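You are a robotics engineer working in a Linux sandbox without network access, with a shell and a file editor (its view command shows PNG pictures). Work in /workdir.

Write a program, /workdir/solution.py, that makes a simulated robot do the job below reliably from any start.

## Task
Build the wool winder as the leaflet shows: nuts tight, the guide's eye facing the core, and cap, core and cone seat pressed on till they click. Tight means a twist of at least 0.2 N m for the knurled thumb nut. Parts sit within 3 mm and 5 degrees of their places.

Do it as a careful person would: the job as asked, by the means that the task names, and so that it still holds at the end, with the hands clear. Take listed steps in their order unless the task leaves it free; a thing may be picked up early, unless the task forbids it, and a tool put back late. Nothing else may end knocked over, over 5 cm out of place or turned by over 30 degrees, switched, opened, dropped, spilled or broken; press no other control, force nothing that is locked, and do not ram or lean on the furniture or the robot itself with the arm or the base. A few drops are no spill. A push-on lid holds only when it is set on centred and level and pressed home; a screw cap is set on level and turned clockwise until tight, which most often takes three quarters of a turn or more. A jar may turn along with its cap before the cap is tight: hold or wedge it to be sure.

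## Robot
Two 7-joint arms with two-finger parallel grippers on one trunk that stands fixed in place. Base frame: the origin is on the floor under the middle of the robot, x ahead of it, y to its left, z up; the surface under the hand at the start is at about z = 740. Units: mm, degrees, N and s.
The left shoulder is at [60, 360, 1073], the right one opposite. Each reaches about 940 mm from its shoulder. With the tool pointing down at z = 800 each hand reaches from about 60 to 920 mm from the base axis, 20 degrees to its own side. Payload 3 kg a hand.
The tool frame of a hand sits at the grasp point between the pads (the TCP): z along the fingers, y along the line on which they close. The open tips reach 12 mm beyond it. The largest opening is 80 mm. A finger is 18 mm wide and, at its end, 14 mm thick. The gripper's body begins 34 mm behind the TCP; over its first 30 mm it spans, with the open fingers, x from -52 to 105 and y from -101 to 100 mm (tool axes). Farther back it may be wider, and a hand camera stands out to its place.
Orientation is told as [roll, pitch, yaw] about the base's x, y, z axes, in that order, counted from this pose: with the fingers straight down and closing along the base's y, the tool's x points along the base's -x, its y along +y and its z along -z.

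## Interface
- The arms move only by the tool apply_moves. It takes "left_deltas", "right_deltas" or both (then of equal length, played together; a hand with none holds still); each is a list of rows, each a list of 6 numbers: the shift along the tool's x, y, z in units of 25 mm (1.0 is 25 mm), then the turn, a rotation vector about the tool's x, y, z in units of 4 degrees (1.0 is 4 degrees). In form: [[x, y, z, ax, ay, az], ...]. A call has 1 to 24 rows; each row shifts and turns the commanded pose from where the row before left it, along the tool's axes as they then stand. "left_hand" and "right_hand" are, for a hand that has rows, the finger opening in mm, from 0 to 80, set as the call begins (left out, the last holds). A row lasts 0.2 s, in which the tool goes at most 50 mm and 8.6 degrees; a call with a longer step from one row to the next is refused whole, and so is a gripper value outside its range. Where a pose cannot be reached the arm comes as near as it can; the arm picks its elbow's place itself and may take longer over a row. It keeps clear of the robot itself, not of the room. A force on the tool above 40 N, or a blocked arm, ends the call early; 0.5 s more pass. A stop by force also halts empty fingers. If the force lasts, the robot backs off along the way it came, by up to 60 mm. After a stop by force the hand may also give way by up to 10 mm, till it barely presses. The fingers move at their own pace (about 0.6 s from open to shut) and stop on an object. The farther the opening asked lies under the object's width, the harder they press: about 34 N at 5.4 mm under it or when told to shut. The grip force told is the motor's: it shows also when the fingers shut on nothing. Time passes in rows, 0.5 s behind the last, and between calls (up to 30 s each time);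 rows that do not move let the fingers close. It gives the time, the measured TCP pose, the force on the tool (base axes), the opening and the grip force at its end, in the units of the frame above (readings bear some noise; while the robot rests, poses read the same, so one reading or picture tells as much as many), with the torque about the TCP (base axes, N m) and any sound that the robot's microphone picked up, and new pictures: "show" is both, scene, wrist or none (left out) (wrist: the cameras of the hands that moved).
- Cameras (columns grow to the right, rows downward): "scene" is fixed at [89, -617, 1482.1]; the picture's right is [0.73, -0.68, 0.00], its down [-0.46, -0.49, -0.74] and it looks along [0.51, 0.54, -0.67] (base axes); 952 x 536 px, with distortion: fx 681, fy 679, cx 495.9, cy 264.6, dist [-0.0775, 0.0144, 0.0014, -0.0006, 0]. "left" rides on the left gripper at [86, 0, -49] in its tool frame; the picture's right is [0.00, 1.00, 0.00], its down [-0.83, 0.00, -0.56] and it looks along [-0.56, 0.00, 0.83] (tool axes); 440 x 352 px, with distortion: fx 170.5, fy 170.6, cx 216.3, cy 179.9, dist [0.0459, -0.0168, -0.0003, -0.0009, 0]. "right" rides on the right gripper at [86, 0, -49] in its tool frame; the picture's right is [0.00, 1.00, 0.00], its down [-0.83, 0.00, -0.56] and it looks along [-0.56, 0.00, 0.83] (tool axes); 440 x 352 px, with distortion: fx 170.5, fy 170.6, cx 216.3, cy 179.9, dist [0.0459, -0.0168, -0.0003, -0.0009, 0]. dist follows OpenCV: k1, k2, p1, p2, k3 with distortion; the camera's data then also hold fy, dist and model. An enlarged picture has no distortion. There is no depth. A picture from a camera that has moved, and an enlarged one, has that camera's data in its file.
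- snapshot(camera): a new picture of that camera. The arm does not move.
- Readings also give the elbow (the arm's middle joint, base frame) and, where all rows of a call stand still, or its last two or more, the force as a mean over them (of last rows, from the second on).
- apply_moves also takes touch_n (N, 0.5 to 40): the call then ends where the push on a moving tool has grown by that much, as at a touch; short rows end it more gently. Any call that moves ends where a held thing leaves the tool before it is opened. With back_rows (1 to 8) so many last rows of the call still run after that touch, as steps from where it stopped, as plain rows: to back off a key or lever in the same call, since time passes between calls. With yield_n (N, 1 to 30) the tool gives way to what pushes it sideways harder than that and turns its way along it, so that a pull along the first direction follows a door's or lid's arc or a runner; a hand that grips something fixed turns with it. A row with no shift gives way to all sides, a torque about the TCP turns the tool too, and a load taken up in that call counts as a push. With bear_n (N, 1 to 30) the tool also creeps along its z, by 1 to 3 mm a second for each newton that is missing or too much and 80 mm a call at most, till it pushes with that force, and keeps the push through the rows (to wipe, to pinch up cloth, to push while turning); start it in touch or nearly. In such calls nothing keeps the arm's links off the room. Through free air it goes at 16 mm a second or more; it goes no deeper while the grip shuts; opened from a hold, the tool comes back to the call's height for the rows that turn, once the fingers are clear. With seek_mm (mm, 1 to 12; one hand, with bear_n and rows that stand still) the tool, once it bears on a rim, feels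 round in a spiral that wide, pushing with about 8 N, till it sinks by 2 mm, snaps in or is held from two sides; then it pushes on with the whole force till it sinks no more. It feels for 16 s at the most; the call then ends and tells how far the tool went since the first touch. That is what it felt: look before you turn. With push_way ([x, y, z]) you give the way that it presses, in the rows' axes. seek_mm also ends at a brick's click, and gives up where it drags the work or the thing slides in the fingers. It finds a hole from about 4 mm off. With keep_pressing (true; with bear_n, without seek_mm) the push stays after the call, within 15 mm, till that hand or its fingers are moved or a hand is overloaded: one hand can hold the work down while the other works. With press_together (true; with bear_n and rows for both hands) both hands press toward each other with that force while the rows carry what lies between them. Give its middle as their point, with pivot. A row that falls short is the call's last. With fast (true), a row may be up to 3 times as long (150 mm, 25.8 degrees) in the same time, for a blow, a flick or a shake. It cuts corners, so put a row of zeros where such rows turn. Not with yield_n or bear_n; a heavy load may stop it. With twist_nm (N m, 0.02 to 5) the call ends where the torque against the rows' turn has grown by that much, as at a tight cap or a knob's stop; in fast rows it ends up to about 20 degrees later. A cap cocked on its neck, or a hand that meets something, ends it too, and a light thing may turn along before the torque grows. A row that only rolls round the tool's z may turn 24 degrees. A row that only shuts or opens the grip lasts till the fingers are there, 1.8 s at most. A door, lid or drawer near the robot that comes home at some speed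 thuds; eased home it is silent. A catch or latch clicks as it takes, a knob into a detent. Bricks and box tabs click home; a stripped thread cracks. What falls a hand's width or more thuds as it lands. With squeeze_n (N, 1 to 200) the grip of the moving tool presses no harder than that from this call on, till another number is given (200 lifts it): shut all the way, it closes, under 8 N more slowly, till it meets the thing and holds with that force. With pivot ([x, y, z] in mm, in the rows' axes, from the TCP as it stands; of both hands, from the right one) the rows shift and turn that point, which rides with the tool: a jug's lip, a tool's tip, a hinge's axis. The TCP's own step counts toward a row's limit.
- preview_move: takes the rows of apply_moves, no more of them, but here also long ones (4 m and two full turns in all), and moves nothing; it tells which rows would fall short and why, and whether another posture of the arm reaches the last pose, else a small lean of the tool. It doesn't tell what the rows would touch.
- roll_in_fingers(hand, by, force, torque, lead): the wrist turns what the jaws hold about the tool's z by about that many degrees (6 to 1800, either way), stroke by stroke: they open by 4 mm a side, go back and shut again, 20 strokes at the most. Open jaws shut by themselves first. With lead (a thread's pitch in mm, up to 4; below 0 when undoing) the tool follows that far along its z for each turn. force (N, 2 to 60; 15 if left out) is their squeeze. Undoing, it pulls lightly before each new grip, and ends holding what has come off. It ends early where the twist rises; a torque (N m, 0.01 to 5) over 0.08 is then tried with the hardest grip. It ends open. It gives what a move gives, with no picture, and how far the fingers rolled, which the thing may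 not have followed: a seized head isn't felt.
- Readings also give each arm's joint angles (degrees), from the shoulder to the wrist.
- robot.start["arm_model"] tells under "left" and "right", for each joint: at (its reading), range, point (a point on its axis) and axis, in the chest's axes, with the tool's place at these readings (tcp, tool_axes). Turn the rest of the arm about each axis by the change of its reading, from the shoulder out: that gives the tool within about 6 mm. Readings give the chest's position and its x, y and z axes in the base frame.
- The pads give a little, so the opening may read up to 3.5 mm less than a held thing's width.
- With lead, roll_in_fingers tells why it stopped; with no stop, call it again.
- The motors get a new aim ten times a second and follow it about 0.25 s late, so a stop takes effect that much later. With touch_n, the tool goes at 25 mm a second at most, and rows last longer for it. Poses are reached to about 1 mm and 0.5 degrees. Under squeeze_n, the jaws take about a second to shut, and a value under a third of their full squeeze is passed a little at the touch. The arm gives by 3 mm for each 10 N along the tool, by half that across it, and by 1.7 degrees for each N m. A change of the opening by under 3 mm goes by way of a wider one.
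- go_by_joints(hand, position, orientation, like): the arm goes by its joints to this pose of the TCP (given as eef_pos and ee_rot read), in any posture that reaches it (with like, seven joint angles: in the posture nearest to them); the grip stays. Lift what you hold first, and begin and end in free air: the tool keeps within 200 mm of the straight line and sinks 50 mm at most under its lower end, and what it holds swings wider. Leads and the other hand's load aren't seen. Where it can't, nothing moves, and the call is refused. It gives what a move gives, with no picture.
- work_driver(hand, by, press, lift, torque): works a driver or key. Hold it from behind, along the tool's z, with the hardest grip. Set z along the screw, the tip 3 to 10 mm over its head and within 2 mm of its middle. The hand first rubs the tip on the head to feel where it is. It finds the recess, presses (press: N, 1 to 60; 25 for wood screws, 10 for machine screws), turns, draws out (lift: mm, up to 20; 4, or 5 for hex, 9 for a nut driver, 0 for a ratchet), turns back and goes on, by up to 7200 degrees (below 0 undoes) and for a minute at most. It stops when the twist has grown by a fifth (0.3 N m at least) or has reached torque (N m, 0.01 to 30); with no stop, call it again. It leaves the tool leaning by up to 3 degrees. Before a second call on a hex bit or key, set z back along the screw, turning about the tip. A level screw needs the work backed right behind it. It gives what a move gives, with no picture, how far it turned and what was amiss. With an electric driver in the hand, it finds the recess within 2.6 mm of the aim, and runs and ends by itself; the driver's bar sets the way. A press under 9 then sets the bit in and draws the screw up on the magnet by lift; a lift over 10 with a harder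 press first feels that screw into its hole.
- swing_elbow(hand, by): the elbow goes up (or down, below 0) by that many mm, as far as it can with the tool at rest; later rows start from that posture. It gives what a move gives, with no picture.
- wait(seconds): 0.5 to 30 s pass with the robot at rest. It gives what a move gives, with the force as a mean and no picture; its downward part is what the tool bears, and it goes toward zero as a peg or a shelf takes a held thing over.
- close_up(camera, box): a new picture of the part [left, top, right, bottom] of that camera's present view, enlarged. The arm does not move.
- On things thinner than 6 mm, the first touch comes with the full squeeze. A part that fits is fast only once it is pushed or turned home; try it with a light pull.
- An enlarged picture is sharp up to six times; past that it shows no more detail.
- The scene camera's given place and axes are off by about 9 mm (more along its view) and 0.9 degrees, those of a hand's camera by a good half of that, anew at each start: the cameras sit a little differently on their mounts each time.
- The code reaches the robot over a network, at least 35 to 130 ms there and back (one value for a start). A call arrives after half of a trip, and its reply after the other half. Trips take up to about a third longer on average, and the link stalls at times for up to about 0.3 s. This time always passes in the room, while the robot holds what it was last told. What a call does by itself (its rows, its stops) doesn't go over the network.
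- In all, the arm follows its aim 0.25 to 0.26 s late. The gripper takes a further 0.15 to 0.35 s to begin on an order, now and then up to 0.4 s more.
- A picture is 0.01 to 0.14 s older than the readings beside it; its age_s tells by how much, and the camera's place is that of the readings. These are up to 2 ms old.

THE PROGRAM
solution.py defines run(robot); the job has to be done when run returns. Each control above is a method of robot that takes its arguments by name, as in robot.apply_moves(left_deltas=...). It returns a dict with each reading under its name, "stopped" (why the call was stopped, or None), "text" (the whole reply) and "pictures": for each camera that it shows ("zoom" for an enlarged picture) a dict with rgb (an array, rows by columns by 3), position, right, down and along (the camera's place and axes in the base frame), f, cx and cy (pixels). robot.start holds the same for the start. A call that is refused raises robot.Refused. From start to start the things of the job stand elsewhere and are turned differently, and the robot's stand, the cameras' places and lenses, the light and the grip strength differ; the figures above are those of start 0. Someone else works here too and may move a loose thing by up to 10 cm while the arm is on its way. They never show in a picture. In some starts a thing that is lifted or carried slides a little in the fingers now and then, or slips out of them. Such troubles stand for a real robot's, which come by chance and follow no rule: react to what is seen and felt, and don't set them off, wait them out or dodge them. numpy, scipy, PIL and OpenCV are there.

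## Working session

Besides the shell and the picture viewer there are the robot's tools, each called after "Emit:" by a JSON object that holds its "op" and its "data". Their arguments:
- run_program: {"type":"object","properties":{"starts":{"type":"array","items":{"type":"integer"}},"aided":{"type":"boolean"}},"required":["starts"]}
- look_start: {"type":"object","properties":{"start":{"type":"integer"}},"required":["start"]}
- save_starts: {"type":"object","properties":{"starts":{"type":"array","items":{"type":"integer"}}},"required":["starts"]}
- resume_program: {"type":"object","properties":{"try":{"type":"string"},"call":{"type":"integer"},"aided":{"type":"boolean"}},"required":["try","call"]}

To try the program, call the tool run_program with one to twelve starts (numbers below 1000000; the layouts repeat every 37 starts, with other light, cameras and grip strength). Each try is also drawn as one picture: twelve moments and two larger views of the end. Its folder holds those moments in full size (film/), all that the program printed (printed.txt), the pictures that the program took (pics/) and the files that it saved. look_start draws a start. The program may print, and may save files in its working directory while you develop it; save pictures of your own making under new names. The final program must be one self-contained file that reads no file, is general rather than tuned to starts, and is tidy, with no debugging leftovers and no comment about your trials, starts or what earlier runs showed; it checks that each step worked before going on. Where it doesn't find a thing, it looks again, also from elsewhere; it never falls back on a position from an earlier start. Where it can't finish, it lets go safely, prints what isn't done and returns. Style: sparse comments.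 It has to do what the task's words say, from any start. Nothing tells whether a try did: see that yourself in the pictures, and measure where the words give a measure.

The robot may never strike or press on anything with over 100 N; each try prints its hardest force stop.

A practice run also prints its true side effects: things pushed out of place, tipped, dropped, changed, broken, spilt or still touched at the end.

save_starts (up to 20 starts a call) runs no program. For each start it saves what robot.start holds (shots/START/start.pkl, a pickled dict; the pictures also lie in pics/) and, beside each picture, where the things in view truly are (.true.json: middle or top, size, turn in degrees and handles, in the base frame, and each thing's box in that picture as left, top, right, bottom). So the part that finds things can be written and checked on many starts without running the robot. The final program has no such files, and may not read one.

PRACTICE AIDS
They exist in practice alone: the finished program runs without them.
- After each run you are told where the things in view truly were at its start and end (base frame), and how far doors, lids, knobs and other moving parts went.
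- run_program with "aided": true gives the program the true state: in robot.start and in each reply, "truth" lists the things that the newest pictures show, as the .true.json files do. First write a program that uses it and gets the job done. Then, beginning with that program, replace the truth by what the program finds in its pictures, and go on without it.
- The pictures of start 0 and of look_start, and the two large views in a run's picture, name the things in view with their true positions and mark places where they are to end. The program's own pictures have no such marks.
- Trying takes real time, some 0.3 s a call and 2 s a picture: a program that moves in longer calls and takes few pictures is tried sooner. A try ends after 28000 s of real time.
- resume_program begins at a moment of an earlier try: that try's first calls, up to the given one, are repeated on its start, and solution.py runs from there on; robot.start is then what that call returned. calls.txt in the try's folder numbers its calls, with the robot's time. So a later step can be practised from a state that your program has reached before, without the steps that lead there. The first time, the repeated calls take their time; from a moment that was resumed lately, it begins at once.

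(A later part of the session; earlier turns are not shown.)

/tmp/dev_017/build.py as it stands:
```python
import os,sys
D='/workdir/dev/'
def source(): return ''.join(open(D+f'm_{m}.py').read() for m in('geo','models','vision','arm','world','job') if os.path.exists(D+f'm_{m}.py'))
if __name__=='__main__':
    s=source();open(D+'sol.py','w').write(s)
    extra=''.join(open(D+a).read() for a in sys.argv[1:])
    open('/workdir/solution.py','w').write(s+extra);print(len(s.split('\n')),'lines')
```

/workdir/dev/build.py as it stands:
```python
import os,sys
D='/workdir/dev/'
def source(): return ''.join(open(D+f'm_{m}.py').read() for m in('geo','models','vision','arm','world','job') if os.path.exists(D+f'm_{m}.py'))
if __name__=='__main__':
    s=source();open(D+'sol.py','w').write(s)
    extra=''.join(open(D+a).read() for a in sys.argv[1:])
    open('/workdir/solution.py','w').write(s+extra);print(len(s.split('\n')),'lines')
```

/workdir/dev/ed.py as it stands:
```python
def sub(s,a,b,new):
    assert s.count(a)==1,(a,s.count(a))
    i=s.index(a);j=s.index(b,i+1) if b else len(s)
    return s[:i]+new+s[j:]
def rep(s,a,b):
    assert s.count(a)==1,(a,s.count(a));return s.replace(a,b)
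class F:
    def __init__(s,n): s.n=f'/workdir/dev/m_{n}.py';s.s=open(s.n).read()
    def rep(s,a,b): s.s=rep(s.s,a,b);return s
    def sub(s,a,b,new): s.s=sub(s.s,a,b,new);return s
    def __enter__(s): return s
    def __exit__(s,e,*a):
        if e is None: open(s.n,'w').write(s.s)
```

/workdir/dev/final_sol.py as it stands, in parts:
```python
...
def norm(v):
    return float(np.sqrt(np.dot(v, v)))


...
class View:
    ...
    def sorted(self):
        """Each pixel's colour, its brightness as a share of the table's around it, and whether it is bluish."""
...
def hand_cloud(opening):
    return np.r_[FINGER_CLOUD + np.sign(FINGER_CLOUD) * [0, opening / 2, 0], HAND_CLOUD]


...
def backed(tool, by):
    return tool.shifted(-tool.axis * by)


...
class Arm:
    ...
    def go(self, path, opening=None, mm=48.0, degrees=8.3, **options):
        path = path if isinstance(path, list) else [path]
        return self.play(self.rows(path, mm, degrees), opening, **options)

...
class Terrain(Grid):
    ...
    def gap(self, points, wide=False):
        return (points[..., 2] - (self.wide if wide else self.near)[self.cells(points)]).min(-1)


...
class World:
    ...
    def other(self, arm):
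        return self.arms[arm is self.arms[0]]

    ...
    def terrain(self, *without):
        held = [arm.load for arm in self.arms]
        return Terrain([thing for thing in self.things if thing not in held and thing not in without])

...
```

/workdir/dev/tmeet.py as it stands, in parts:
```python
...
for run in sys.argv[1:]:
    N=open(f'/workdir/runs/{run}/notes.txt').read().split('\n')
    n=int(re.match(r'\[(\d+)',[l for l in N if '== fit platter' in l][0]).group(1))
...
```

View /tmp/a.png

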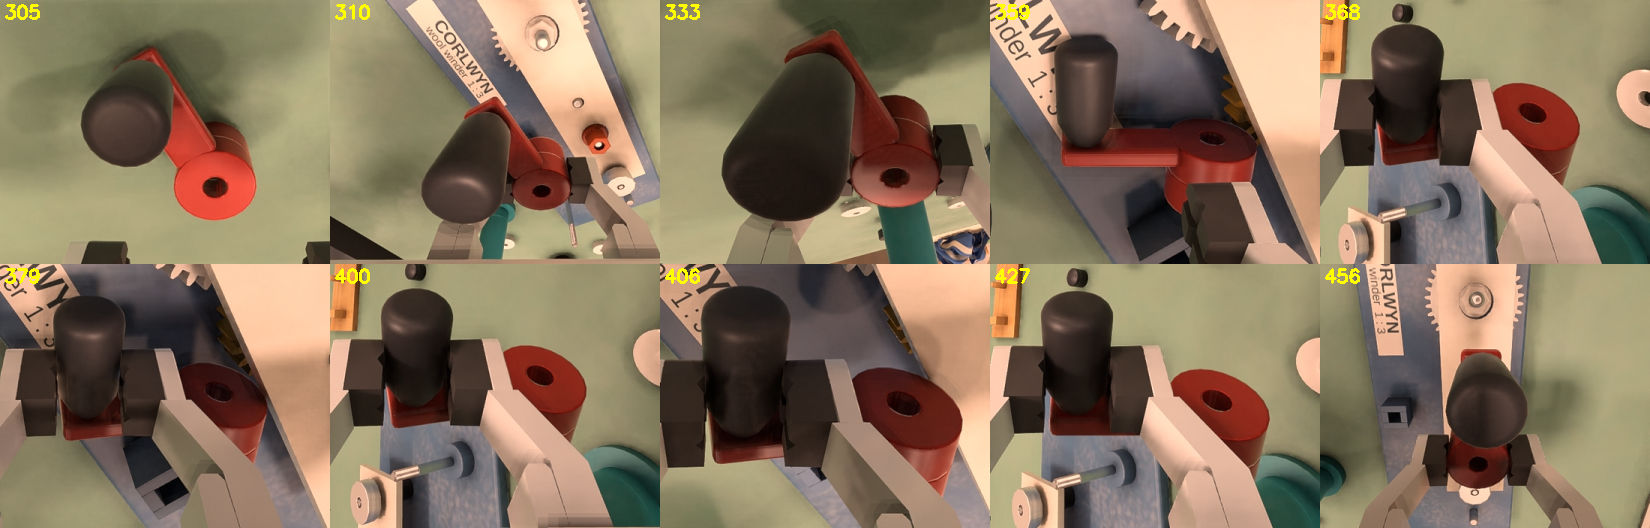

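```bash
cd /workdir/dev && mkdir -p bak034 && cp m_*.py bak034/ && cat > /tmp/e.py <<'EOF'
from ed import F
with F('job') as f:
    f.rep("""            if not arm.load and self.world.terrain().gap(arm.pose(hand_cloud(arm.width)), True) < 20:
                arm.go(backed(arm.pose, 45), mm=15)
""","""            meeting = norm(arm.pose.p - self.world.other(arm).pose.p) < 110
            if not arm.load and (meeting or self.world.terrain().gap(arm.pose(hand_cloud(arm.width)), True) < 20):
                arm.go(backed(arm.pose, 90 if meeting else 45), mm=15)
""")
EOF
PYTHONPATH=. python /tmp/e.py && python build.py hook.py && python final.py put && grep -n "note\|# dev\|pickle\|open(" ../solution.py; head -16 ../solution.py; awk 'length>120' ../solution.py | wc -l; md5sum ../solution.py final_sol.py
```

```text
2438 lines
unused def press 2259
unused def screw 2295
unused var spent 867
2406 lines
import contextlib
import copy
import functools
import itertools
from collections import namedtuple

import cv2
import numpy as np
from scipy import ndimage
from scipy.spatial import ConvexHull
from scipy.spatial.transform import Rotation

UP = np.array([0.0, 0.0, 1.0])
TOOL_DOWN = np.diag([-1.0, 1.0, -1.0])


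0
4ba0db671743ec75db6647e18c73bbd7  ../solution.py
4ba0db671743ec75db6647e18c73bbd7  final_sol.py
```

Emit:
{"op": "run_program", "data": {"starts": [27,28,29,30,31,32,33,34,35,36]}}

```text
start 27: the program ran to its end; ended at 949 s after 546 calls; force stops 0; side effects: none; picture: runs/035_start27/film.png
truly, at the start (base frame, mm): large white gear middle [431.0, 65.0, 762.0], turned -26.0 degrees; yellow gear middle [477.0, 483.0, 751.0], turned 90.0 degrees; small orange gear middle [443.0, 229.0, 762.0], turned 47.0 degrees; black spacer middle [480.0, 180.0, 752.0], turned 150.0 degrees; black spacer middle [550.0, 346.0, 752.0], turned -71.0 degrees; gear cover middle [748.0, 395.0, 757.0], turned -101.0 degrees; red crank middle [588.0, -233.0, 764.0], turned -102.0 degrees; black platter middle [375.0, -160.0, 760.0], turned -145.0 degrees; yarn guide middle [734.0, -280.0, 807.0], turned -11.0 degrees; white tension disc middle [718.0, -357.0, 744.0], turned -125.0 degrees; white tension disc middle [723.0, -25.0, 744.0], turned 136.0 degrees; tension spring middle [871.0, -303.0, 749.0], turned 167.0 degrees; black axle cap middle [645.0, -164.0, 748.0], turned 130.0 degrees; teal core middle [407.0, -35.0, 781.0], turned 169.0 degrees; knurled thumb nut middle [737.0, -80.0, 748.0], turned 164.0 degrees; knurled thumb nut middle [736.0, 66.0, 748.0], turned -150.0 degrees
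truly, at the end (base frame, mm): large white gear middle [622.0, 150.0, 776.0], turned -15.0 degrees; yellow gear middle [622.0, 90.0, 765.0], turned 45.0 degrees; small orange gear middle [622.0, 54.0, 776.0], turned 43.0 degrees; black spacer middle [622.0, 205.0, 764.0], turned 151.0 degrees; black spacer middle [622.0, 0.0, 764.0], turned -102.0 degrees; gear cover middle [622.0, 103.0, 780.0], turned -90.0 degrees; red crank middle [617.0, 170.0, 815.0], turned -76.0 degrees; black platter middle [622.0, 53.0, 806.0], turned -137.0 degrees; yarn guide middle [552.0, 54.0, 811.0], turned 90.0 degrees; white tension disc middle [557.0, -35.0, 777.0], turned -96.0 degrees; white tension disc middle [557.0, -35.0, 768.0], turned 137.0 degrees; tension spring middle [556.0, -36.0, 791.0], turned -162.0 degrees; black axle cap middle [622.0, 150.0, 819.0], turned 161.0 degrees; teal core middle [622.0, 53.0, 848.0], turned 169.0 degrees; knurled thumb nut middle [622.0, 0.0, 791.0], turned 156.0 degrees; knurled thumb nut middle [622.0, 205.0, 791.0], turned -156.0 degrees

start 28: the program ran to its end; ended at 901 s after 538 calls; force stops 0; side effects: none; picture: runs/035_start28/film.png
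truly, at the start (base frame, mm): large white gear middle [441.0, 314.0, 762.0], turned 19.0 degrees; yellow gear middle [642.0, 325.0, 751.0], turned 178.0 degrees; small orange gear middle [595.0, 516.0, 762.0], turned 37.0 degrees; black spacer middle [703.0, 246.0, 752.0], turned -40.0 degrees; black spacer middle [466.0, 87.0, 752.0], turned 76.0 degrees; gear cover middle [764.0, 400.0, 757.0], turned -91.0 degrees; red crank middle [629.0, -224.0, 764.0], turned 21.0 degrees; black platter middle [450.0, -137.0, 760.0], turned 71.0 degrees; yarn guide middle [750.0, -288.0, 807.0], turned -3.0 degrees; white tension disc middle [443.0, -368.0, 744.0], turned 107.0 degrees; white tension disc middle [589.0, -363.0, 744.0], turned 9.0 degrees; tension spring middle [837.0, -242.0, 749.0], turned 98.0 degrees; black axle cap middle [767.0, 128.0, 748.0], turned -102.0 degrees; teal core middle [524.0, -257.0, 781.0], turned 53.0 degrees; knurled thumb nut middle [731.0, -5.0, 748.0], turned -157.0 degrees; knurled thumb nut middle [488.0, 45.0, 748.0], turned -16.0 degrees
truly, at the end (base frame, mm): large white gear middle [622.0, 151.0, 776.0], turned 0.0 degrees; yellow gear middle [622.0, 90.0, 765.0], turned 158.0 degrees; small orange gear middle [622.0, 54.0, 776.0], turned -1.0 degrees; black spacer middle [622.0, 0.0, 764.0], turned -70.0 degrees; black spacer middle [622.0, 205.0, 764.0], turned 89.0 degrees; gear cover middle [621.0, 103.0, 780.0], turned -90.0 degrees; red crank middle [612.0, 168.0, 815.0], turned -60.0 degrees; black platter middle [622.0, 53.0, 806.0], turned 59.0 degrees; yarn guide middle [552.0, 54.0, 811.0], turned 90.0 degrees; white tension disc middle [557.0, -35.0, 777.0], turned 132.0 degrees; white tension disc middle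 [557.0, -35.0, 768.0], turned 41.0 degrees; tension spring middle [557.0, -35.0, 791.0], turned 123.0 degrees; black axle cap middle [622.0, 151.0, 819.0], turned -102.0 degrees; teal core middle [622.0, 53.0, 848.0], turned 83.0 degrees; knurled thumb nut middle [622.0, 205.0, 791.0], turned -165.0 degrees; knurled thumb nut middle [557.0, -35.0, 808.0], turned -58.0 degrees

start 29: the program ran to its end; ended at 903 s after 569 calls; force stops 0; side effects: none; picture: runs/035_start29/film.png
truly, at the start (base frame, mm): large white gear middle [461.0, 248.0, 762.0], turned 146.0 degrees; yellow gear middle [431.0, 349.0, 751.0], turned 1.0 degrees; small orange gear middle [600.0, 342.0, 762.0], turned -118.0 degrees; black spacer middle [480.0, 93.0, 752.0], turned -58.0 degrees; black spacer middle [549.0, 67.0, 752.0], turned 137.0 degrees; gear cover middle [718.0, 360.0, 757.0], turned -82.0 degrees; red crank middle [685.0, -472.0, 764.0], turned -44.0 degrees; black platter middle [596.0, -251.0, 760.0], turned -76.0 degrees; yarn guide middle [862.0, -320.0, 807.0], turned -13.0 degrees; white tension disc middle [728.0, -287.0, 744.0], turned -136.0 degrees; white tension disc middle [551.0, -443.0, 744.0], turned 12.0 degrees; tension spring middle [761.0, -334.0, 749.0], turned -33.0 degrees; black axle cap middle [689.0, -210.0, 748.0], turned 102.0 degrees; teal core middle [686.0, -364.0, 781.0], turned -65.0 degrees; knurled thumb nut middle [816.0, -27.0, 748.0], turned 68.0 degrees; knurled thumb nut middle [773.0, 23.0, 748.0], turned -77.0 degrees
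truly, at the end (base frame, mm): large white gear middle [672.0, 101.0, 776.0], turned 135.0 degrees; yellow gear middle [672.0, 40.0, 765.0], turned -30.0 degrees; small orange gear middle [672.0, 4.0, 776.0], turned -134.0 degrees; black spacer middle [672.0, -50.0, 764.0], turned -65.0 degrees; black spacer middle [672.0, 155.0, 764.0], turned 83.0 degrees; gear cover middle [672.0, 52.0, 780.0], turned -90.0 degrees; red crank middle [677.0, 120.0, 815.0], turned -105.0 degrees; black platter middle [672.0, 3.0, 806.0], turned -14.0 degrees; yarn guide middle [602.0, 4.0, 811.0], turned 90.0 degrees; white tension disc middle [607.0, -85.0, 768.0], turned -121.0 degrees; white tension disc middle [607.0, -84.0, 777.0], turned 43.0 degrees; tension spring middle [608.0, -85.0, 791.0], turned -4.0 degrees; black axle cap middle [672.0, 101.0, 819.0], turned 115.0 degrees; teal core middle [672.0, 3.0, 848.0], turned -35.0 degrees; knurled thumb nut middle [672.0, -50.0, 791.0], turned 49.0 degrees; knurled thumb nut middle [672.0, 155.0, 791.0], turned -101.0 degrees

start 30: the program ran to its end; ended at 917 s after 550 calls; force stops 0; side effects: none; picture: runs/035_start30/film.png
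truly, at the start (base frame, mm): large white gear middle [391.0, 322.0, 762.0], turned -87.0 degrees; yellow gear middle [441.0, 490.0, 751.0], turned 42.0 degrees; small orange gear middle [660.0, 363.0, 762.0], turned -128.0 degrees; black spacer middle [536.0, 458.0, 752.0], turned -100.0 degrees; black spacer middle [508.0, -21.0, 752.0], turned 101.0 degrees; gear cover middle [820.0, 339.0, 757.0], turned -67.0 degrees; red crank middle [742.0, 139.0, 764.0], turned -97.0 degrees; black platter middle [649.0, -292.0, 760.0], turned 59.0 degrees; yarn guide middle [757.0, -300.0, 807.0], turned 0.0 degrees; white tension disc middle [746.0, 49.0, 744.0], turned 108.0 degrees; white tension disc middle [404.0, -237.0, 744.0], turned 110.0 degrees; tension spring middle [718.0, -119.0, 749.0], turned -102.0 degrees; black axle cap middle [401.0, 21.0, 748.0], turned 171.0 degrees; teal core middle [413.0, -151.0, 781.0], turned -30.0 degrees; knurled thumb nut middle [590.0, 265.0, 748.0], turned 75.0 degrees; knurled thumb nut middle [438.0, 110.0, 748.0], turned 9.0 degrees
truly, at the end (base frame, mm): large white gear middle [622.0, 150.0, 776.0], turned -105.0 degrees; yellow gear middle [622.0, 90.0, 765.0], turned 1.0 degrees; small orange gear middle [622.0, 54.0, 776.0], turned -168.0 degrees; black spacer middle [622.0, 0.0, 764.0], turned -144.0 degrees; black spacer middle [622.0, 205.0, 764.0], turned 177.0 degrees; gear cover middle [622.0, 102.0, 780.0], turned -90.0 degrees; red crank middle [627.0, 170.0, 815.0], turned -104.0 degrees; black platter middle [623.0, 53.0, 806.0], turned 72.0 degrees; yarn guide middle [552.0, 54.0, 811.0], turned 90.0 degrees; white tension disc middle [557.0, -35.0, 768.0], turned 64.0 degrees; white tension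 disc middle [557.0, -36.0, 777.0], turned 125.0 degrees; tension spring middle [557.0, -37.0, 791.0], turned -88.0 degrees; black axle cap middle [622.0, 150.0, 819.0], turned 173.0 degrees; teal core middle [623.0, 53.0, 848.0], turned 0.0 degrees; knurled thumb nut middle [557.0, -35.0, 808.0], turned 16.0 degrees; knurled thumb nut middle [622.0, 0.0, 791.0], turned -13.0 degrees

start 31: the program ran to its end; ended at 932 s after 556 calls; force stops 1, the hardest at 40 N; side effects: none; picture: runs/035_start31/film.png
truly, at the start (base frame, mm): large white gear middle [393.0, 155.0, 762.0], turned -35.0 degrees; yellow gear middle [633.0, 528.0, 751.0], turned -99.0 degrees; small orange gear middle [457.0, 372.0, 762.0], turned -11.0 degrees; black spacer middle [584.0, 472.0, 752.0], turned 119.0 degrees; black spacer middle [670.0, 414.0, 752.0], turned 144.0 degrees; gear cover middle [774.0, 396.0, 757.0], turned -91.0 degrees; red crank middle [611.0, -373.0, 764.0], turned 62.0 degrees; black platter middle [407.0, -181.0, 760.0], turned 60.0 degrees; yarn guide middle [762.0, -299.0, 807.0], turned -3.0 degrees; white tension disc middle [683.0, -189.0, 744.0], turned -173.0 degrees; white tension disc middle [465.0, -11.0, 744.0], turned -59.0 degrees; tension spring middle [688.0, -345.0, 749.0], turned -65.0 degrees; black axle cap middle [504.0, -168.0, 748.0], turned -6.0 degrees; teal core middle [851.0, -294.0, 781.0], turned -88.0 degrees; knurled thumb nut middle [805.0, 225.0, 748.0], turned -10.0 degrees; knurled thumb nut middle [716.0, 73.0, 748.0], turned 168.0 degrees
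truly, at the end (base frame, mm): large white gear middle [622.0, 151.0, 776.0], turned -30.0 degrees; yellow gear middle [622.0, 90.0, 765.0], turned -142.0 degrees; small orange gear middle [622.0, 54.0, 776.0], turned -31.0 degrees; black spacer middle [622.0, 0.0, 764.0], turned 69.0 degrees; black spacer middle [622.0, 206.0, 764.0], turned 116.0 degrees; gear cover middle [622.0, 103.0, 780.0], turned -90.0 degrees; red crank middle [640.0, 161.0, 815.0], turned -151.0 degrees; black platter middle [622.0, 54.0, 806.0], turned 89.0 degrees; yarn guide middle [552.0, 54.0, 811.0], turned 90.0 degrees; white tension disc middle [557.0, -35.0, 777.0], turned -160.0 degrees; white tension disc middle [557.0, -35.0, 768.0], turned -75.0 degrees; tension spring middle [556.0, -36.0, 791.0], turned -32.0 degrees; black axle cap middle [622.0, 151.0, 819.0], turned 11.0 degrees; teal core middle [622.0, 54.0, 848.0], turned -57.0 degrees; knurled thumb nut middle [557.0, -35.0, 808.0], turned -52.0 degrees; knurled thumb nut middle [622.0, 205.0, 791.0], turned 160.0 degrees

start 32: the program ran to its end; ended at 1055 s after 619 calls; force stops 0; side effects: none; picture: runs/035_start32/film.png
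truly, at the start (base frame, mm): large white gear middle [406.0, 145.0, 762.0], turned -65.0 degrees; yellow gear middle [519.0, 195.0, 751.0], turned 24.0 degrees; small orange gear middle [471.0, 297.0, 762.0], turned -177.0 degrees; black spacer middle [476.0, 401.0, 752.0], turned -6.0 degrees; black spacer middle [820.0, 273.0, 752.0], turned 40.0 degrees; gear cover middle [739.0, 283.0, 757.0], turned -99.0 degrees; red crank middle [664.0, -183.0, 768.0], turned -36.0 degrees; black platter middle [416.0, -396.0, 760.0], turned 2.0 degrees; yarn guide middle [694.0, -412.0, 807.0], turned -1.0 degrees; white tension disc middle [715.0, 25.0, 744.0], turned -8.0 degrees; white tension disc middle [729.0, -96.0, 744.0], turned -80.0 degrees; tension spring middle [861.0, -356.0, 749.0], turned 111.0 degrees; black axle cap middle [748.0, -179.0, 748.0], turned -141.0 degrees; teal core middle [407.0, -169.0, 781.0], turned -168.0 degrees; knurled thumb nut middle [472.0, -155.0, 748.0], turned -56.0 degrees; knurled thumb nut middle [768.0, -29.0, 748.0], turned 174.0 degrees
truly, at the end (base frame, mm): large white gear middle [622.0, 50.0, 776.0], turned -60.0 degrees; yellow gear middle [622.0, -10.0, 765.0], turned 8.0 degrees; small orange gear middle [622.0, -47.0, 776.0], turned 148.0 degrees; black spacer middle [622.0, -100.0, 764.0], turned -52.0 degrees; black spacer middle [622.0, 105.0, 764.0], turned 27.0 degrees; gear cover middle [622.0, 2.0, 780.0], turned -90.0 degrees; red crank middle [612.0, 68.0, 815.0], turned -62.0 degrees; black platter middle [622.0, -46.0, 806.0], turned 28.0 degrees; yarn guide middle [552.0, -46.0, 811.0], turned 90.0 degrees; white tension disc middle [557.0, -135.0, 768.0], turned -24.0 degrees; white tension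 disc middle [557.0, -135.0, 777.0], turned -78.0 degrees; tension spring middle [558.0, -135.0, 791.0], turned 140.0 degrees; black axle cap middle [622.0, 50.0, 819.0], turned -122.0 degrees; teal core middle [622.0, -46.0, 848.0], turned -168.0 degrees; knurled thumb nut middle [622.0, 105.0, 791.0], turned -51.0 degrees; knurled thumb nut middle [622.0, -100.0, 791.0], turned 138.0 degrees

start 33: the program ran to its end; ended at 1242 s after 685 calls; force stops 0; side effects: none; picture: runs/035_start33/film.png
truly, at the start (base frame, mm): large white gear middle [538.0, 315.0, 762.0], turned -154.0 degrees; yellow gear middle [493.0, 444.0, 751.0], turned 98.0 degrees; small orange gear middle [706.0, -14.0, 762.0], turned -101.0 degrees; black spacer middle [707.0, 287.0, 752.0], turned -169.0 degrees; black spacer middle [776.0, -18.0, 752.0], turned -136.0 degrees; gear cover middle [775.0, 225.0, 757.0], turned -84.0 degrees; red crank middle [593.0, -292.0, 764.0], turned -108.0 degrees; black platter middle [447.0, -326.0, 760.0], turned 101.0 degrees; yarn guide middle [760.0, -392.0, 807.0], turned 12.0 degrees; white tension disc middle [936.0, -377.0, 744.0], turned 180.0 degrees; white tension disc middle [777.0, 31.0, 744.0], turned -49.0 degrees; tension spring middle [758.0, -294.0, 757.0], turned -122.0 degrees; black axle cap middle [721.0, -59.0, 748.0], turned 124.0 degrees; teal core middle [631.0, -504.0, 781.0], turned 47.0 degrees; knurled thumb nut middle [697.0, -159.0, 748.0], turned -44.0 degrees; knurled thumb nut middle [464.0, 138.0, 748.0], turned 170.0 degrees
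truly, at the end (base frame, mm): large white gear middle [622.0, 51.0, 776.0], turned 180.0 degrees; yellow gear middle [622.0, -10.0, 765.0], turned 53.0 degrees; small orange gear middle [622.0, -46.0, 776.0], turned -121.0 degrees; black spacer middle [622.0, -100.0, 764.0], turned 171.0 degrees; black spacer middle [622.0, 106.0, 764.0], turned -107.0 degrees; gear cover middle [623.0, 3.0, 780.0], turned -90.0 degrees; red crank middle [633.0, 68.0, 815.0], turned -121.0 degrees; black platter middle [622.0, -46.0, 806.0], turned 119.0 degrees; yarn guide middle [552.0, -46.0, 811.0], turned 90.0 degrees; white tension disc middle [558.0, -135.0, 777.0], turned -159.0 degrees; white tension disc middle [557.0, -135.0, 768.0], turned -90.0 degrees; tension spring middle [558.0, -134.0, 791.0], turned -139.0 degrees; black axle cap middle [622.0, 51.0, 819.0], turned 139.0 degrees; teal core middle [622.0, -46.0, 848.0], turned 92.0 degrees; knurled thumb nut middle [622.0, 105.0, 791.0], turned -51.0 degrees; knurled thumb nut middle [557.0, -135.0, 808.0], turned 131.0 degrees

start 34: the program ran to its end; ended at 987 s after 592 calls; force stops 0; side effects: none; picture: runs/035_start34/film.png
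truly, at the start (base frame, mm): large white gear middle [467.0, 252.0, 762.0], turned 180.0 degrees; yellow gear middle [699.0, 496.0, 751.0], turned 119.0 degrees; small orange gear middle [709.0, 398.0, 762.0], turned -87.0 degrees; black spacer middle [491.0, 78.0, 752.0], turned -125.0 degrees; black spacer middle [658.0, 392.0, 752.0], turned -107.0 degrees; gear cover middle [834.0, 298.0, 757.0], turned -82.0 degrees; red crank middle [809.0, -48.0, 764.0], turned -153.0 degrees; black platter middle [675.0, -310.0, 760.0], turned -60.0 degrees; yarn guide middle [763.0, -346.0, 807.0], turned 1.0 degrees; white tension disc middle [577.0, -251.0, 744.0], turned -17.0 degrees; white tension disc middle [515.0, -404.0, 744.0], turned 124.0 degrees; tension spring middle [578.0, -393.0, 749.0], turned -114.0 degrees; black axle cap middle [651.0, -238.0, 748.0], turned 118.0 degrees; teal core middle [729.0, -456.0, 781.0], turned 0.0 degrees; knurled thumb nut middle [757.0, 345.0, 748.0], turned 179.0 degrees; knurled thumb nut middle [608.0, 271.0, 748.0], turned 64.0 degrees
truly, at the end (base frame, mm): large white gear middle [672.0, 101.0, 776.0], turned 161.0 degrees; yellow gear middle [672.0, 40.0, 765.0], turned 111.0 degrees; small orange gear middle [672.0, 4.0, 776.0], turned -114.0 degrees; black spacer middle [672.0, 156.0, 764.0], turned -109.0 degrees; black spacer middle [672.0, -50.0, 764.0], turned -178.0 degrees; gear cover middle [672.0, 53.0, 780.0], turned -90.0 degrees; red crank middle [668.0, 121.0, 815.0], turned -79.0 degrees; black platter middle [673.0, 4.0, 806.0], turned -54.0 degrees; yarn guide middle [602.0, 4.0, 811.0], turned 90.0 degrees; white tension disc middle [607.0, -85.0, 768.0], turned -1.0 degrees; white tension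 disc middle [607.0, -85.0, 777.0], turned 152.0 degrees; tension spring middle [606.0, -86.0, 791.0], turned -87.0 degrees; black axle cap middle [672.0, 101.0, 819.0], turned 147.0 degrees; teal core middle [673.0, 4.0, 848.0], turned 43.0 degrees; knurled thumb nut middle [672.0, -50.0, 791.0], turned 130.0 degrees; knurled thumb nut middle [607.0, -85.0, 808.0], turned 11.0 degrees

start 35: the program ran to its end; ended at 932 s after 581 calls; force stops 0; side effects: none; picture: runs/035_start35/film.png
truly, at the start (base frame, mm): large white gear middle [680.0, 284.0, 762.0], turned 91.0 degrees; yellow gear middle [420.0, 215.0, 751.0], turned -177.0 degrees; small orange gear middle [771.0, 72.0, 762.0], turned 50.0 degrees; black spacer middle [760.0, 317.0, 752.0], turned 69.0 degrees; black spacer middle [525.0, 165.0, 752.0], turned 39.0 degrees; gear cover middle [858.0, 321.0, 757.0], turned -113.0 degrees; red crank middle [700.0, -397.0, 764.0], turned 177.0 degrees; black platter middle [483.0, 22.0, 760.0], turned -81.0 degrees; yarn guide middle [807.0, -350.0, 807.0], turned 0.0 degrees; white tension disc middle [571.0, -437.0, 744.0], turned -51.0 degrees; white tension disc middle [812.0, -470.0, 744.0], turned -105.0 degrees; tension spring middle [901.0, -299.0, 749.0], turned 35.0 degrees; black axle cap middle [533.0, 97.0, 748.0], turned 145.0 degrees; teal core middle [600.0, -280.0, 781.0], turned -103.0 degrees; knurled thumb nut middle [786.0, 5.0, 748.0], turned 57.0 degrees; knurled thumb nut middle [798.0, -154.0, 748.0], turned -135.0 degrees
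truly, at the end (base frame, mm): large white gear middle [672.0, 101.0, 776.0], turned 75.0 degrees; yellow gear middle [672.0, 40.0, 765.0], turned -180.0 degrees; small orange gear middle [672.0, 4.0, 776.0], turned 45.0 degrees; black spacer middle [672.0, -50.0, 764.0], turned 38.0 degrees; black spacer middle [672.0, 155.0, 764.0], turned 38.0 degrees; gear cover middle [672.0, 52.0, 780.0], turned -90.0 degrees; black platter middle [672.0, 4.0, 806.0], turned -75.0 degrees; yarn guide middle [602.0, 4.0, 811.0], turned 90.0 degrees; white tension disc middle [607.0, -84.0, 768.0], turned -21.0 degrees; white tension disc middle [607.0, -84.0, 777.0], turned -75.0 degrees; tension spring middle [607.0, -85.0, 791.0], turned 34.0 degrees; black axle cap middle [672.0, 101.0, 819.0], turned 174.0 degrees; teal core middle [672.0, 4.0, 848.0], turned -88.0 degrees; knurled thumb nut middle [607.0, -85.0, 808.0], turned 3.0 degrees; knurled thumb nut middle [672.0, -50.0, 791.0], turned -143.0 degrees; knurled thumb nut middle [672.0, 155.0, 791.0], turned 173.0 degrees

start 36: the program ran to its end; ended at 989 s after 574 calls; force stops 0; side effects: none; picture: runs/035_start36/film.png
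truly, at the start (base frame, mm): large white gear middle [465.0, 358.0, 762.0], turned -148.0 degrees; yellow gear middle [411.0, 509.0, 751.0], turned 50.0 degrees; small orange gear middle [634.0, 383.0, 762.0], turned 162.0 degrees; black spacer middle [833.0, 479.0, 752.0], turned 104.0 degrees; black spacer middle [554.0, 500.0, 752.0], turned -118.0 degrees; gear cover middle [725.0, 316.0, 757.0], turned -82.0 degrees; red crank middle [569.0, -197.0, 764.0], turned 66.0 degrees; black platter middle [633.0, -316.0, 760.0], turned -30.0 degrees; yarn guide middle [767.0, -258.0, 807.0], turned -11.0 degrees; white tension disc middle [575.0, -112.0, 744.0], turned 175.0 degrees; white tension disc middle [517.0, -262.0, 744.0], turned 158.0 degrees; tension spring middle [436.0, -309.0, 749.0], turned 102.0 degrees; black axle cap middle [776.0, 36.0, 748.0], turned 73.0 degrees; teal core middle [448.0, -165.0, 781.0], turned 122.0 degrees; knurled thumb nut middle [715.0, 29.0, 748.0], turned 1.0 degrees; knurled thumb nut middle [566.0, 401.0, 748.0], turned 140.0 degrees
truly, at the end (base frame, mm): large white gear middle [622.0, 200.0, 776.0], turned -165.0 degrees; yellow gear middle [622.0, 140.0, 765.0], turned 0.0 degrees; small orange gear middle [622.0, 104.0, 776.0], turned 135.0 degrees; black spacer middle [622.0, 50.0, 764.0], turned 44.0 degrees; black spacer middle [622.0, 255.0, 764.0], turned -142.0 degrees; gear cover middle [621.0, 153.0, 780.0], turned -90.0 degrees; red crank middle [642.0, 205.0, 815.0], turned -166.0 degrees; black platter middle [622.0, 104.0, 806.0], turned 15.0 degrees; yarn guide middle [552.0, 103.0, 811.0], turned 90.0 degrees; white tension disc middle [557.0, 15.0, 768.0], turned -169.0 degrees; white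 tension disc middle [557.0, 15.0, 777.0], turned -171.0 degrees; black axle cap middle [622.0, 200.0, 820.0], turned 87.0 degrees; teal core middle [622.0, 104.0, 848.0], turned 137.0 degrees; knurled thumb nut middle [622.0, 50.0, 791.0], turned -22.0 degrees; knurled thumb nut middle [557.0, 15.0, 808.0], turned 63.0 degrees; knurled thumb nut middle [622.0, 255.0, 791.0], turned 29.0 degrees
```

```bash
cd /workdir/runs; md5sum ../solution.py ../dev/final_sol.py; for r in 035_*; do echo "$r printed: $(wc -c < $r/printed.txt) bytes; $(ls $r | tr '\n' ' ')"; done; ls 035_start31/film; head -5 035_start31/calls.txt | cut -c1-250; grep -n -i "force on the tool\|passed its limit" 035_start31/calls.txt | cut -c1-300; ls 035_start31/pics | tail -8
```

```text
4ba0db671743ec75db6647e18c73bbd7  ../solution.py
4ba0db671743ec75db6647e18c73bbd7  ../dev/final_sol.py
035_start27 printed: 0 bytes; calls.txt film film.png pics printed.txt solution.py 
035_start28 printed: 0 bytes; calls.txt film film.png pics printed.txt solution.py 
035_start29 printed: 0 bytes; calls.txt film film.png pics printed.txt solution.py 
035_start30 printed: 0 bytes; calls.txt film film.png pics printed.txt solution.py 
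035_start31 printed: 0 bytes; calls.txt film film.png pics printed.txt solution.py 
035_start32 printed: 0 bytes; calls.txt film film.png pics printed.txt solution.py 
035_start33 printed: 0 bytes; calls.txt film film.png pics printed.txt solution.py 
035_start34 printed: 0 bytes; calls.txt film film.png pics printed.txt solution.py 
035_start35 printed: 0 bytes; calls.txt film film.png pics printed.txt solution.py 
035_start36 printed: 0 bytes; calls.txt film film.png pics printed.txt solution.py 
00_0s.png
01_38s.png
02_67s.png
03_107s.png
04_161s.png
05_204s.png
06_295s.png
07_379s.png
08_524s.png
09_724s.png
10_803s.png
11_932s.png
1 1.3 s apply_moves
2 1.4 s close_up
3 1.4 s close_up
4 2.6 s apply_moves
5 2.7 s close_up
593_zoom.json
593_zoom.png
598_zoom.json
598_zoom.png
605_zoom.json
605_zoom.png
607_zoom.json
607_zoom.png
```

```bash
cd /workdir/runs; cat > /workdir/dev/ends.py <<'EOF'
"ends.py prefix [n] : the last n pictures of each run -> /tmp/a.png"
import cv2,glob,sys,numpy as np
n=int(sys.argv[2]) if len(sys.argv)>2 else 3
rows=[]
for r in sorted(glob.glob('/workdir/runs/'+sys.argv[1]+'*')):
    ps=sorted(glob.glob(r+'/pics/*_zoom.png'),key=lambda p:int(p.split('/')[-1].split('_')[0]))[-n:]
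    ims=[cv2.resize(cv2.imread(p),(300,240),interpolation=cv2.INTER_AREA) for p in ps]
    cv2.putText(ims[0],r.split('_')[-1],(4,20),0,.7,(0,255,255),2)
    rows.append(np.hstack(ims))
if len(rows)%2: rows.append(rows[0]*0)
cv2.imwrite('/tmp/a.png',np.vstack([np.hstack(rows[i:i+2]) for i in range(0,len(rows),2)]))
EOF
python /workdir/dev/ends.py 035 3; grep -v "apply_moves$\|close_up$\|preview_move$" 035_start31/calls.txt | cut -c1-200 | head -40
```

```text
205 359.1 s roll_in_fingers
223 388.3 s go_by_joints
274 490.8 s roll_in_fingers
525 885.6 s roll_in_fingers
```

View /tmp/a.png

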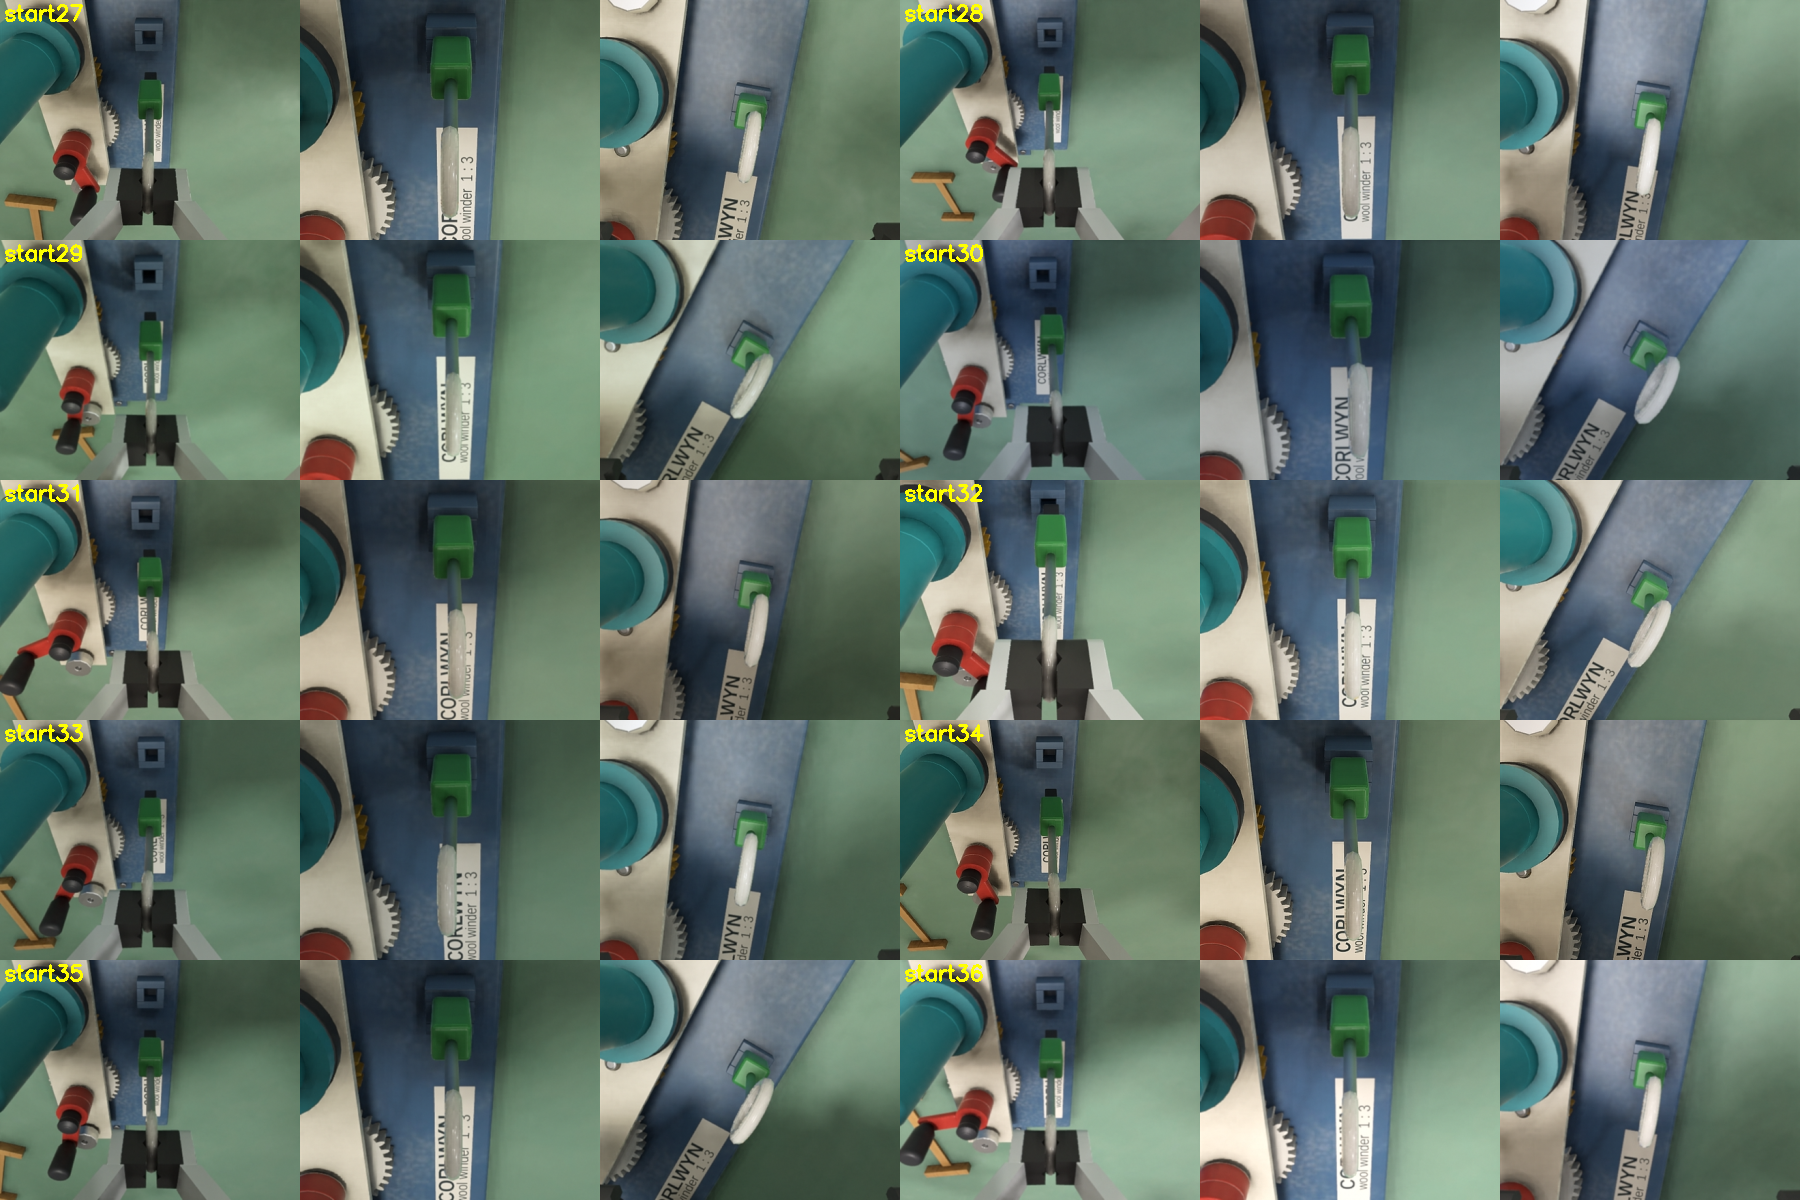

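```bash
cd /workdir/runs; cat > /workdir/dev/ends2.py <<'EOF'
"ends2.py prefix : the end of each run from the scene camera, and its last look at the cone seat"
import cv2,glob,sys,json,numpy as np
rows=[]
for r in sorted(glob.glob('/workdir/runs/'+sys.argv[1]+'*')):
    ps=sorted(glob.glob(r+'/pics/*_zoom.png'),key=lambda p:int(p.split('/')[-1].split('_')[0]))[-7:-4]
    ims=[cv2.resize(cv2.imread(p),(300,240),interpolation=cv2.INTER_AREA) for p in ps]
    cv2.putText(ims[0],r.split('_')[-1],(4,20),0,.7,(0,255,255),2)
    rows.append(np.hstack(ims))
if len(rows)%2: rows.append(rows[0]*0)
cv2.imwrite('/tmp/a.png',np.vstack([np.hstack(rows[i:i+2]) for i in range(0,len(rows),2)]))
EOF
python /workdir/dev/ends2.py 035; for r in 035_*; do echo $r $(ls $r/pics/*_zoom.png | wc -l) $(grep -c roll_in $r/calls.txt) $(grep -c go_by $r/calls.txt); done; cat 035_start31/pics/607_zoom.json | head -c 600
```

```text
035_start27 77 3 1
035_start28 75 4 0
035_start29 83 3 0
035_start30 79 3 0
035_start31 80 3 1
035_start32 83 3 0
035_start33 96 9 1
035_start34 87 3 0
035_start35 84 3 1
035_start36 92 5 1
{"position": [559.4, 15.2, 964.3], "right": [-0.9839, -0.1788, -0.0023], "down": [-0.1736, 0.9519, 0.2524], "along": [-0.0429, 0.2487, -0.9676], "f": 492.9, "cx": 221.9, "cy": 183.5, "age_s": 0.033}
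```

View /tmp/a.png

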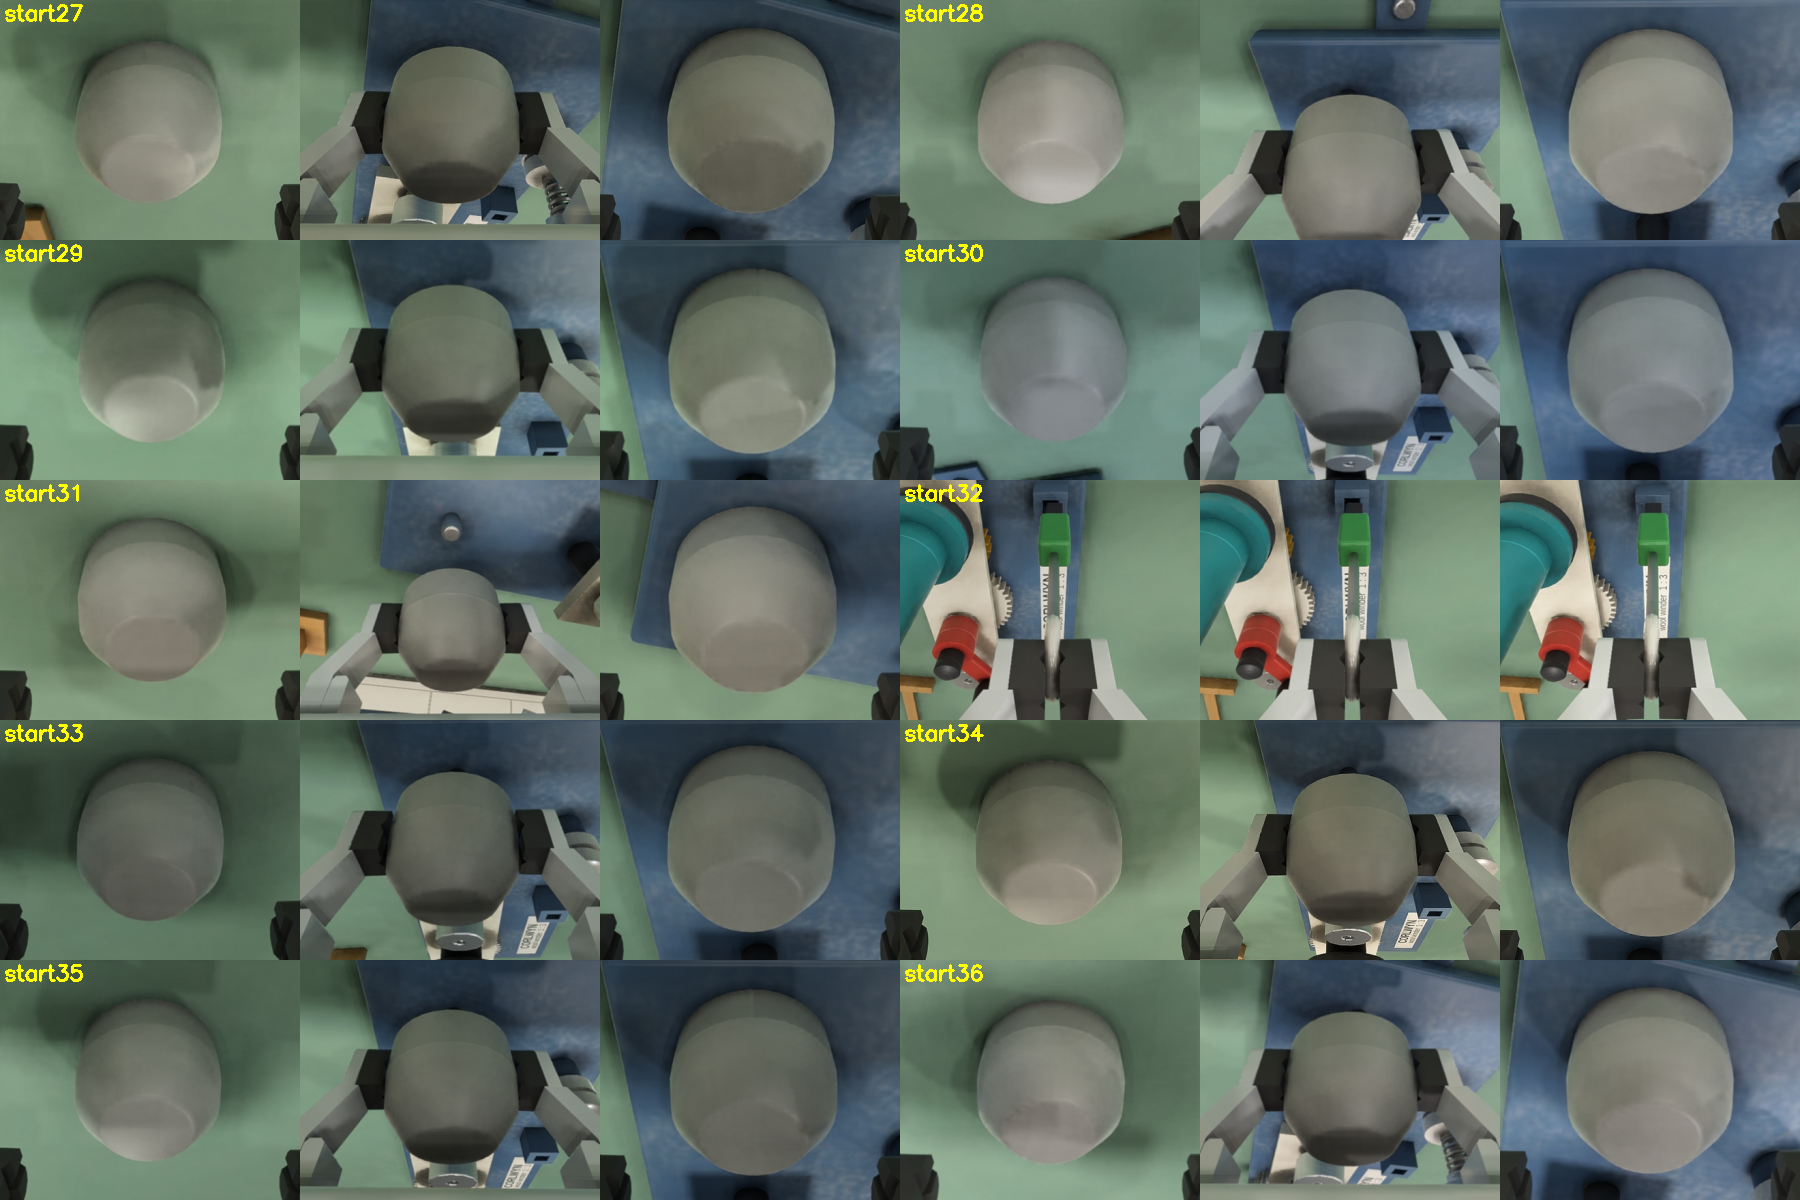

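```bash
cd /workdir/runs; cat > /workdir/dev/seq.py <<'EOF'
"seq.py run a b : saved pictures a..b (by index) -> /tmp/a.png"
import cv2,glob,sys,numpy as np
ps=sorted(glob.glob('/workdir/runs/'+sys.argv[1]+'/pics/*_zoom.png'),key=lambda p:int(p.split('/')[-1].split('_')[0]))
ps=ps[int(sys.argv[2]):(int(sys.argv[3]) or None)]
ims=[]
for p in ps:
    im=cv2.resize(cv2.imread(p),(200,160),interpolation=cv2.INTER_AREA);cv2.putText(im,p.split('/')[-1].split('_')[0],(3,15),0,.5,(0,255,255),1);ims.append(im)
while len(ims)%9: ims.append(ims[0]*0)
cv2.imwrite(sys.argv[4] if len(sys.argv)>4 else '/tmp/a.png',np.vstack([np.hstack(ims[i:i+9]) for i in range(0,len(ims),9)]))
EOF
python /workdir/dev/seq.py 035_start32 -18 0; grep roll_in 035_start33/calls.txt 035_start36/calls.txt 035_start28/calls.txt
```

```text
035_start33/calls.txt:201 376.1 s roll_in_fingers
035_start33/calls.txt:291 530.2 s roll_in_fingers
035_start33/calls.txt:295 542.0 s roll_in_fingers
035_start33/calls.txt:305 561.1 s roll_in_fingers
035_start33/calls.txt:309 578.1 s roll_in_fingers
035_start33/calls.txt:636 1133.8 s roll_in_fingers
035_start33/calls.txt:640 1156.5 s roll_in_fingers
035_start33/calls.txt:650 1174.5 s roll_in_fingers
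035_start33/calls.txt:654 1194.5 s roll_in_fingers
035_start36/calls.txt:183 334.6 s roll_in_fingers
035_start36/calls.txt:187 345.5 s roll_in_fingers
035_start36/calls.txt:233 436.2 s roll_in_fingers
035_start36/calls.txt:299 553.2 s roll_in_fingers
035_start36/calls.txt:541 937.2 s roll_in_fingers
035_start28/calls.txt:191 339.3 s roll_in_fingers
035_start28/calls.txt:259 465.6 s roll_in_fingers
035_start28/calls.txt:503 836.8 s roll_in_fingers
035_start28/calls.txt:507 852.5 s roll_in_fingers
```

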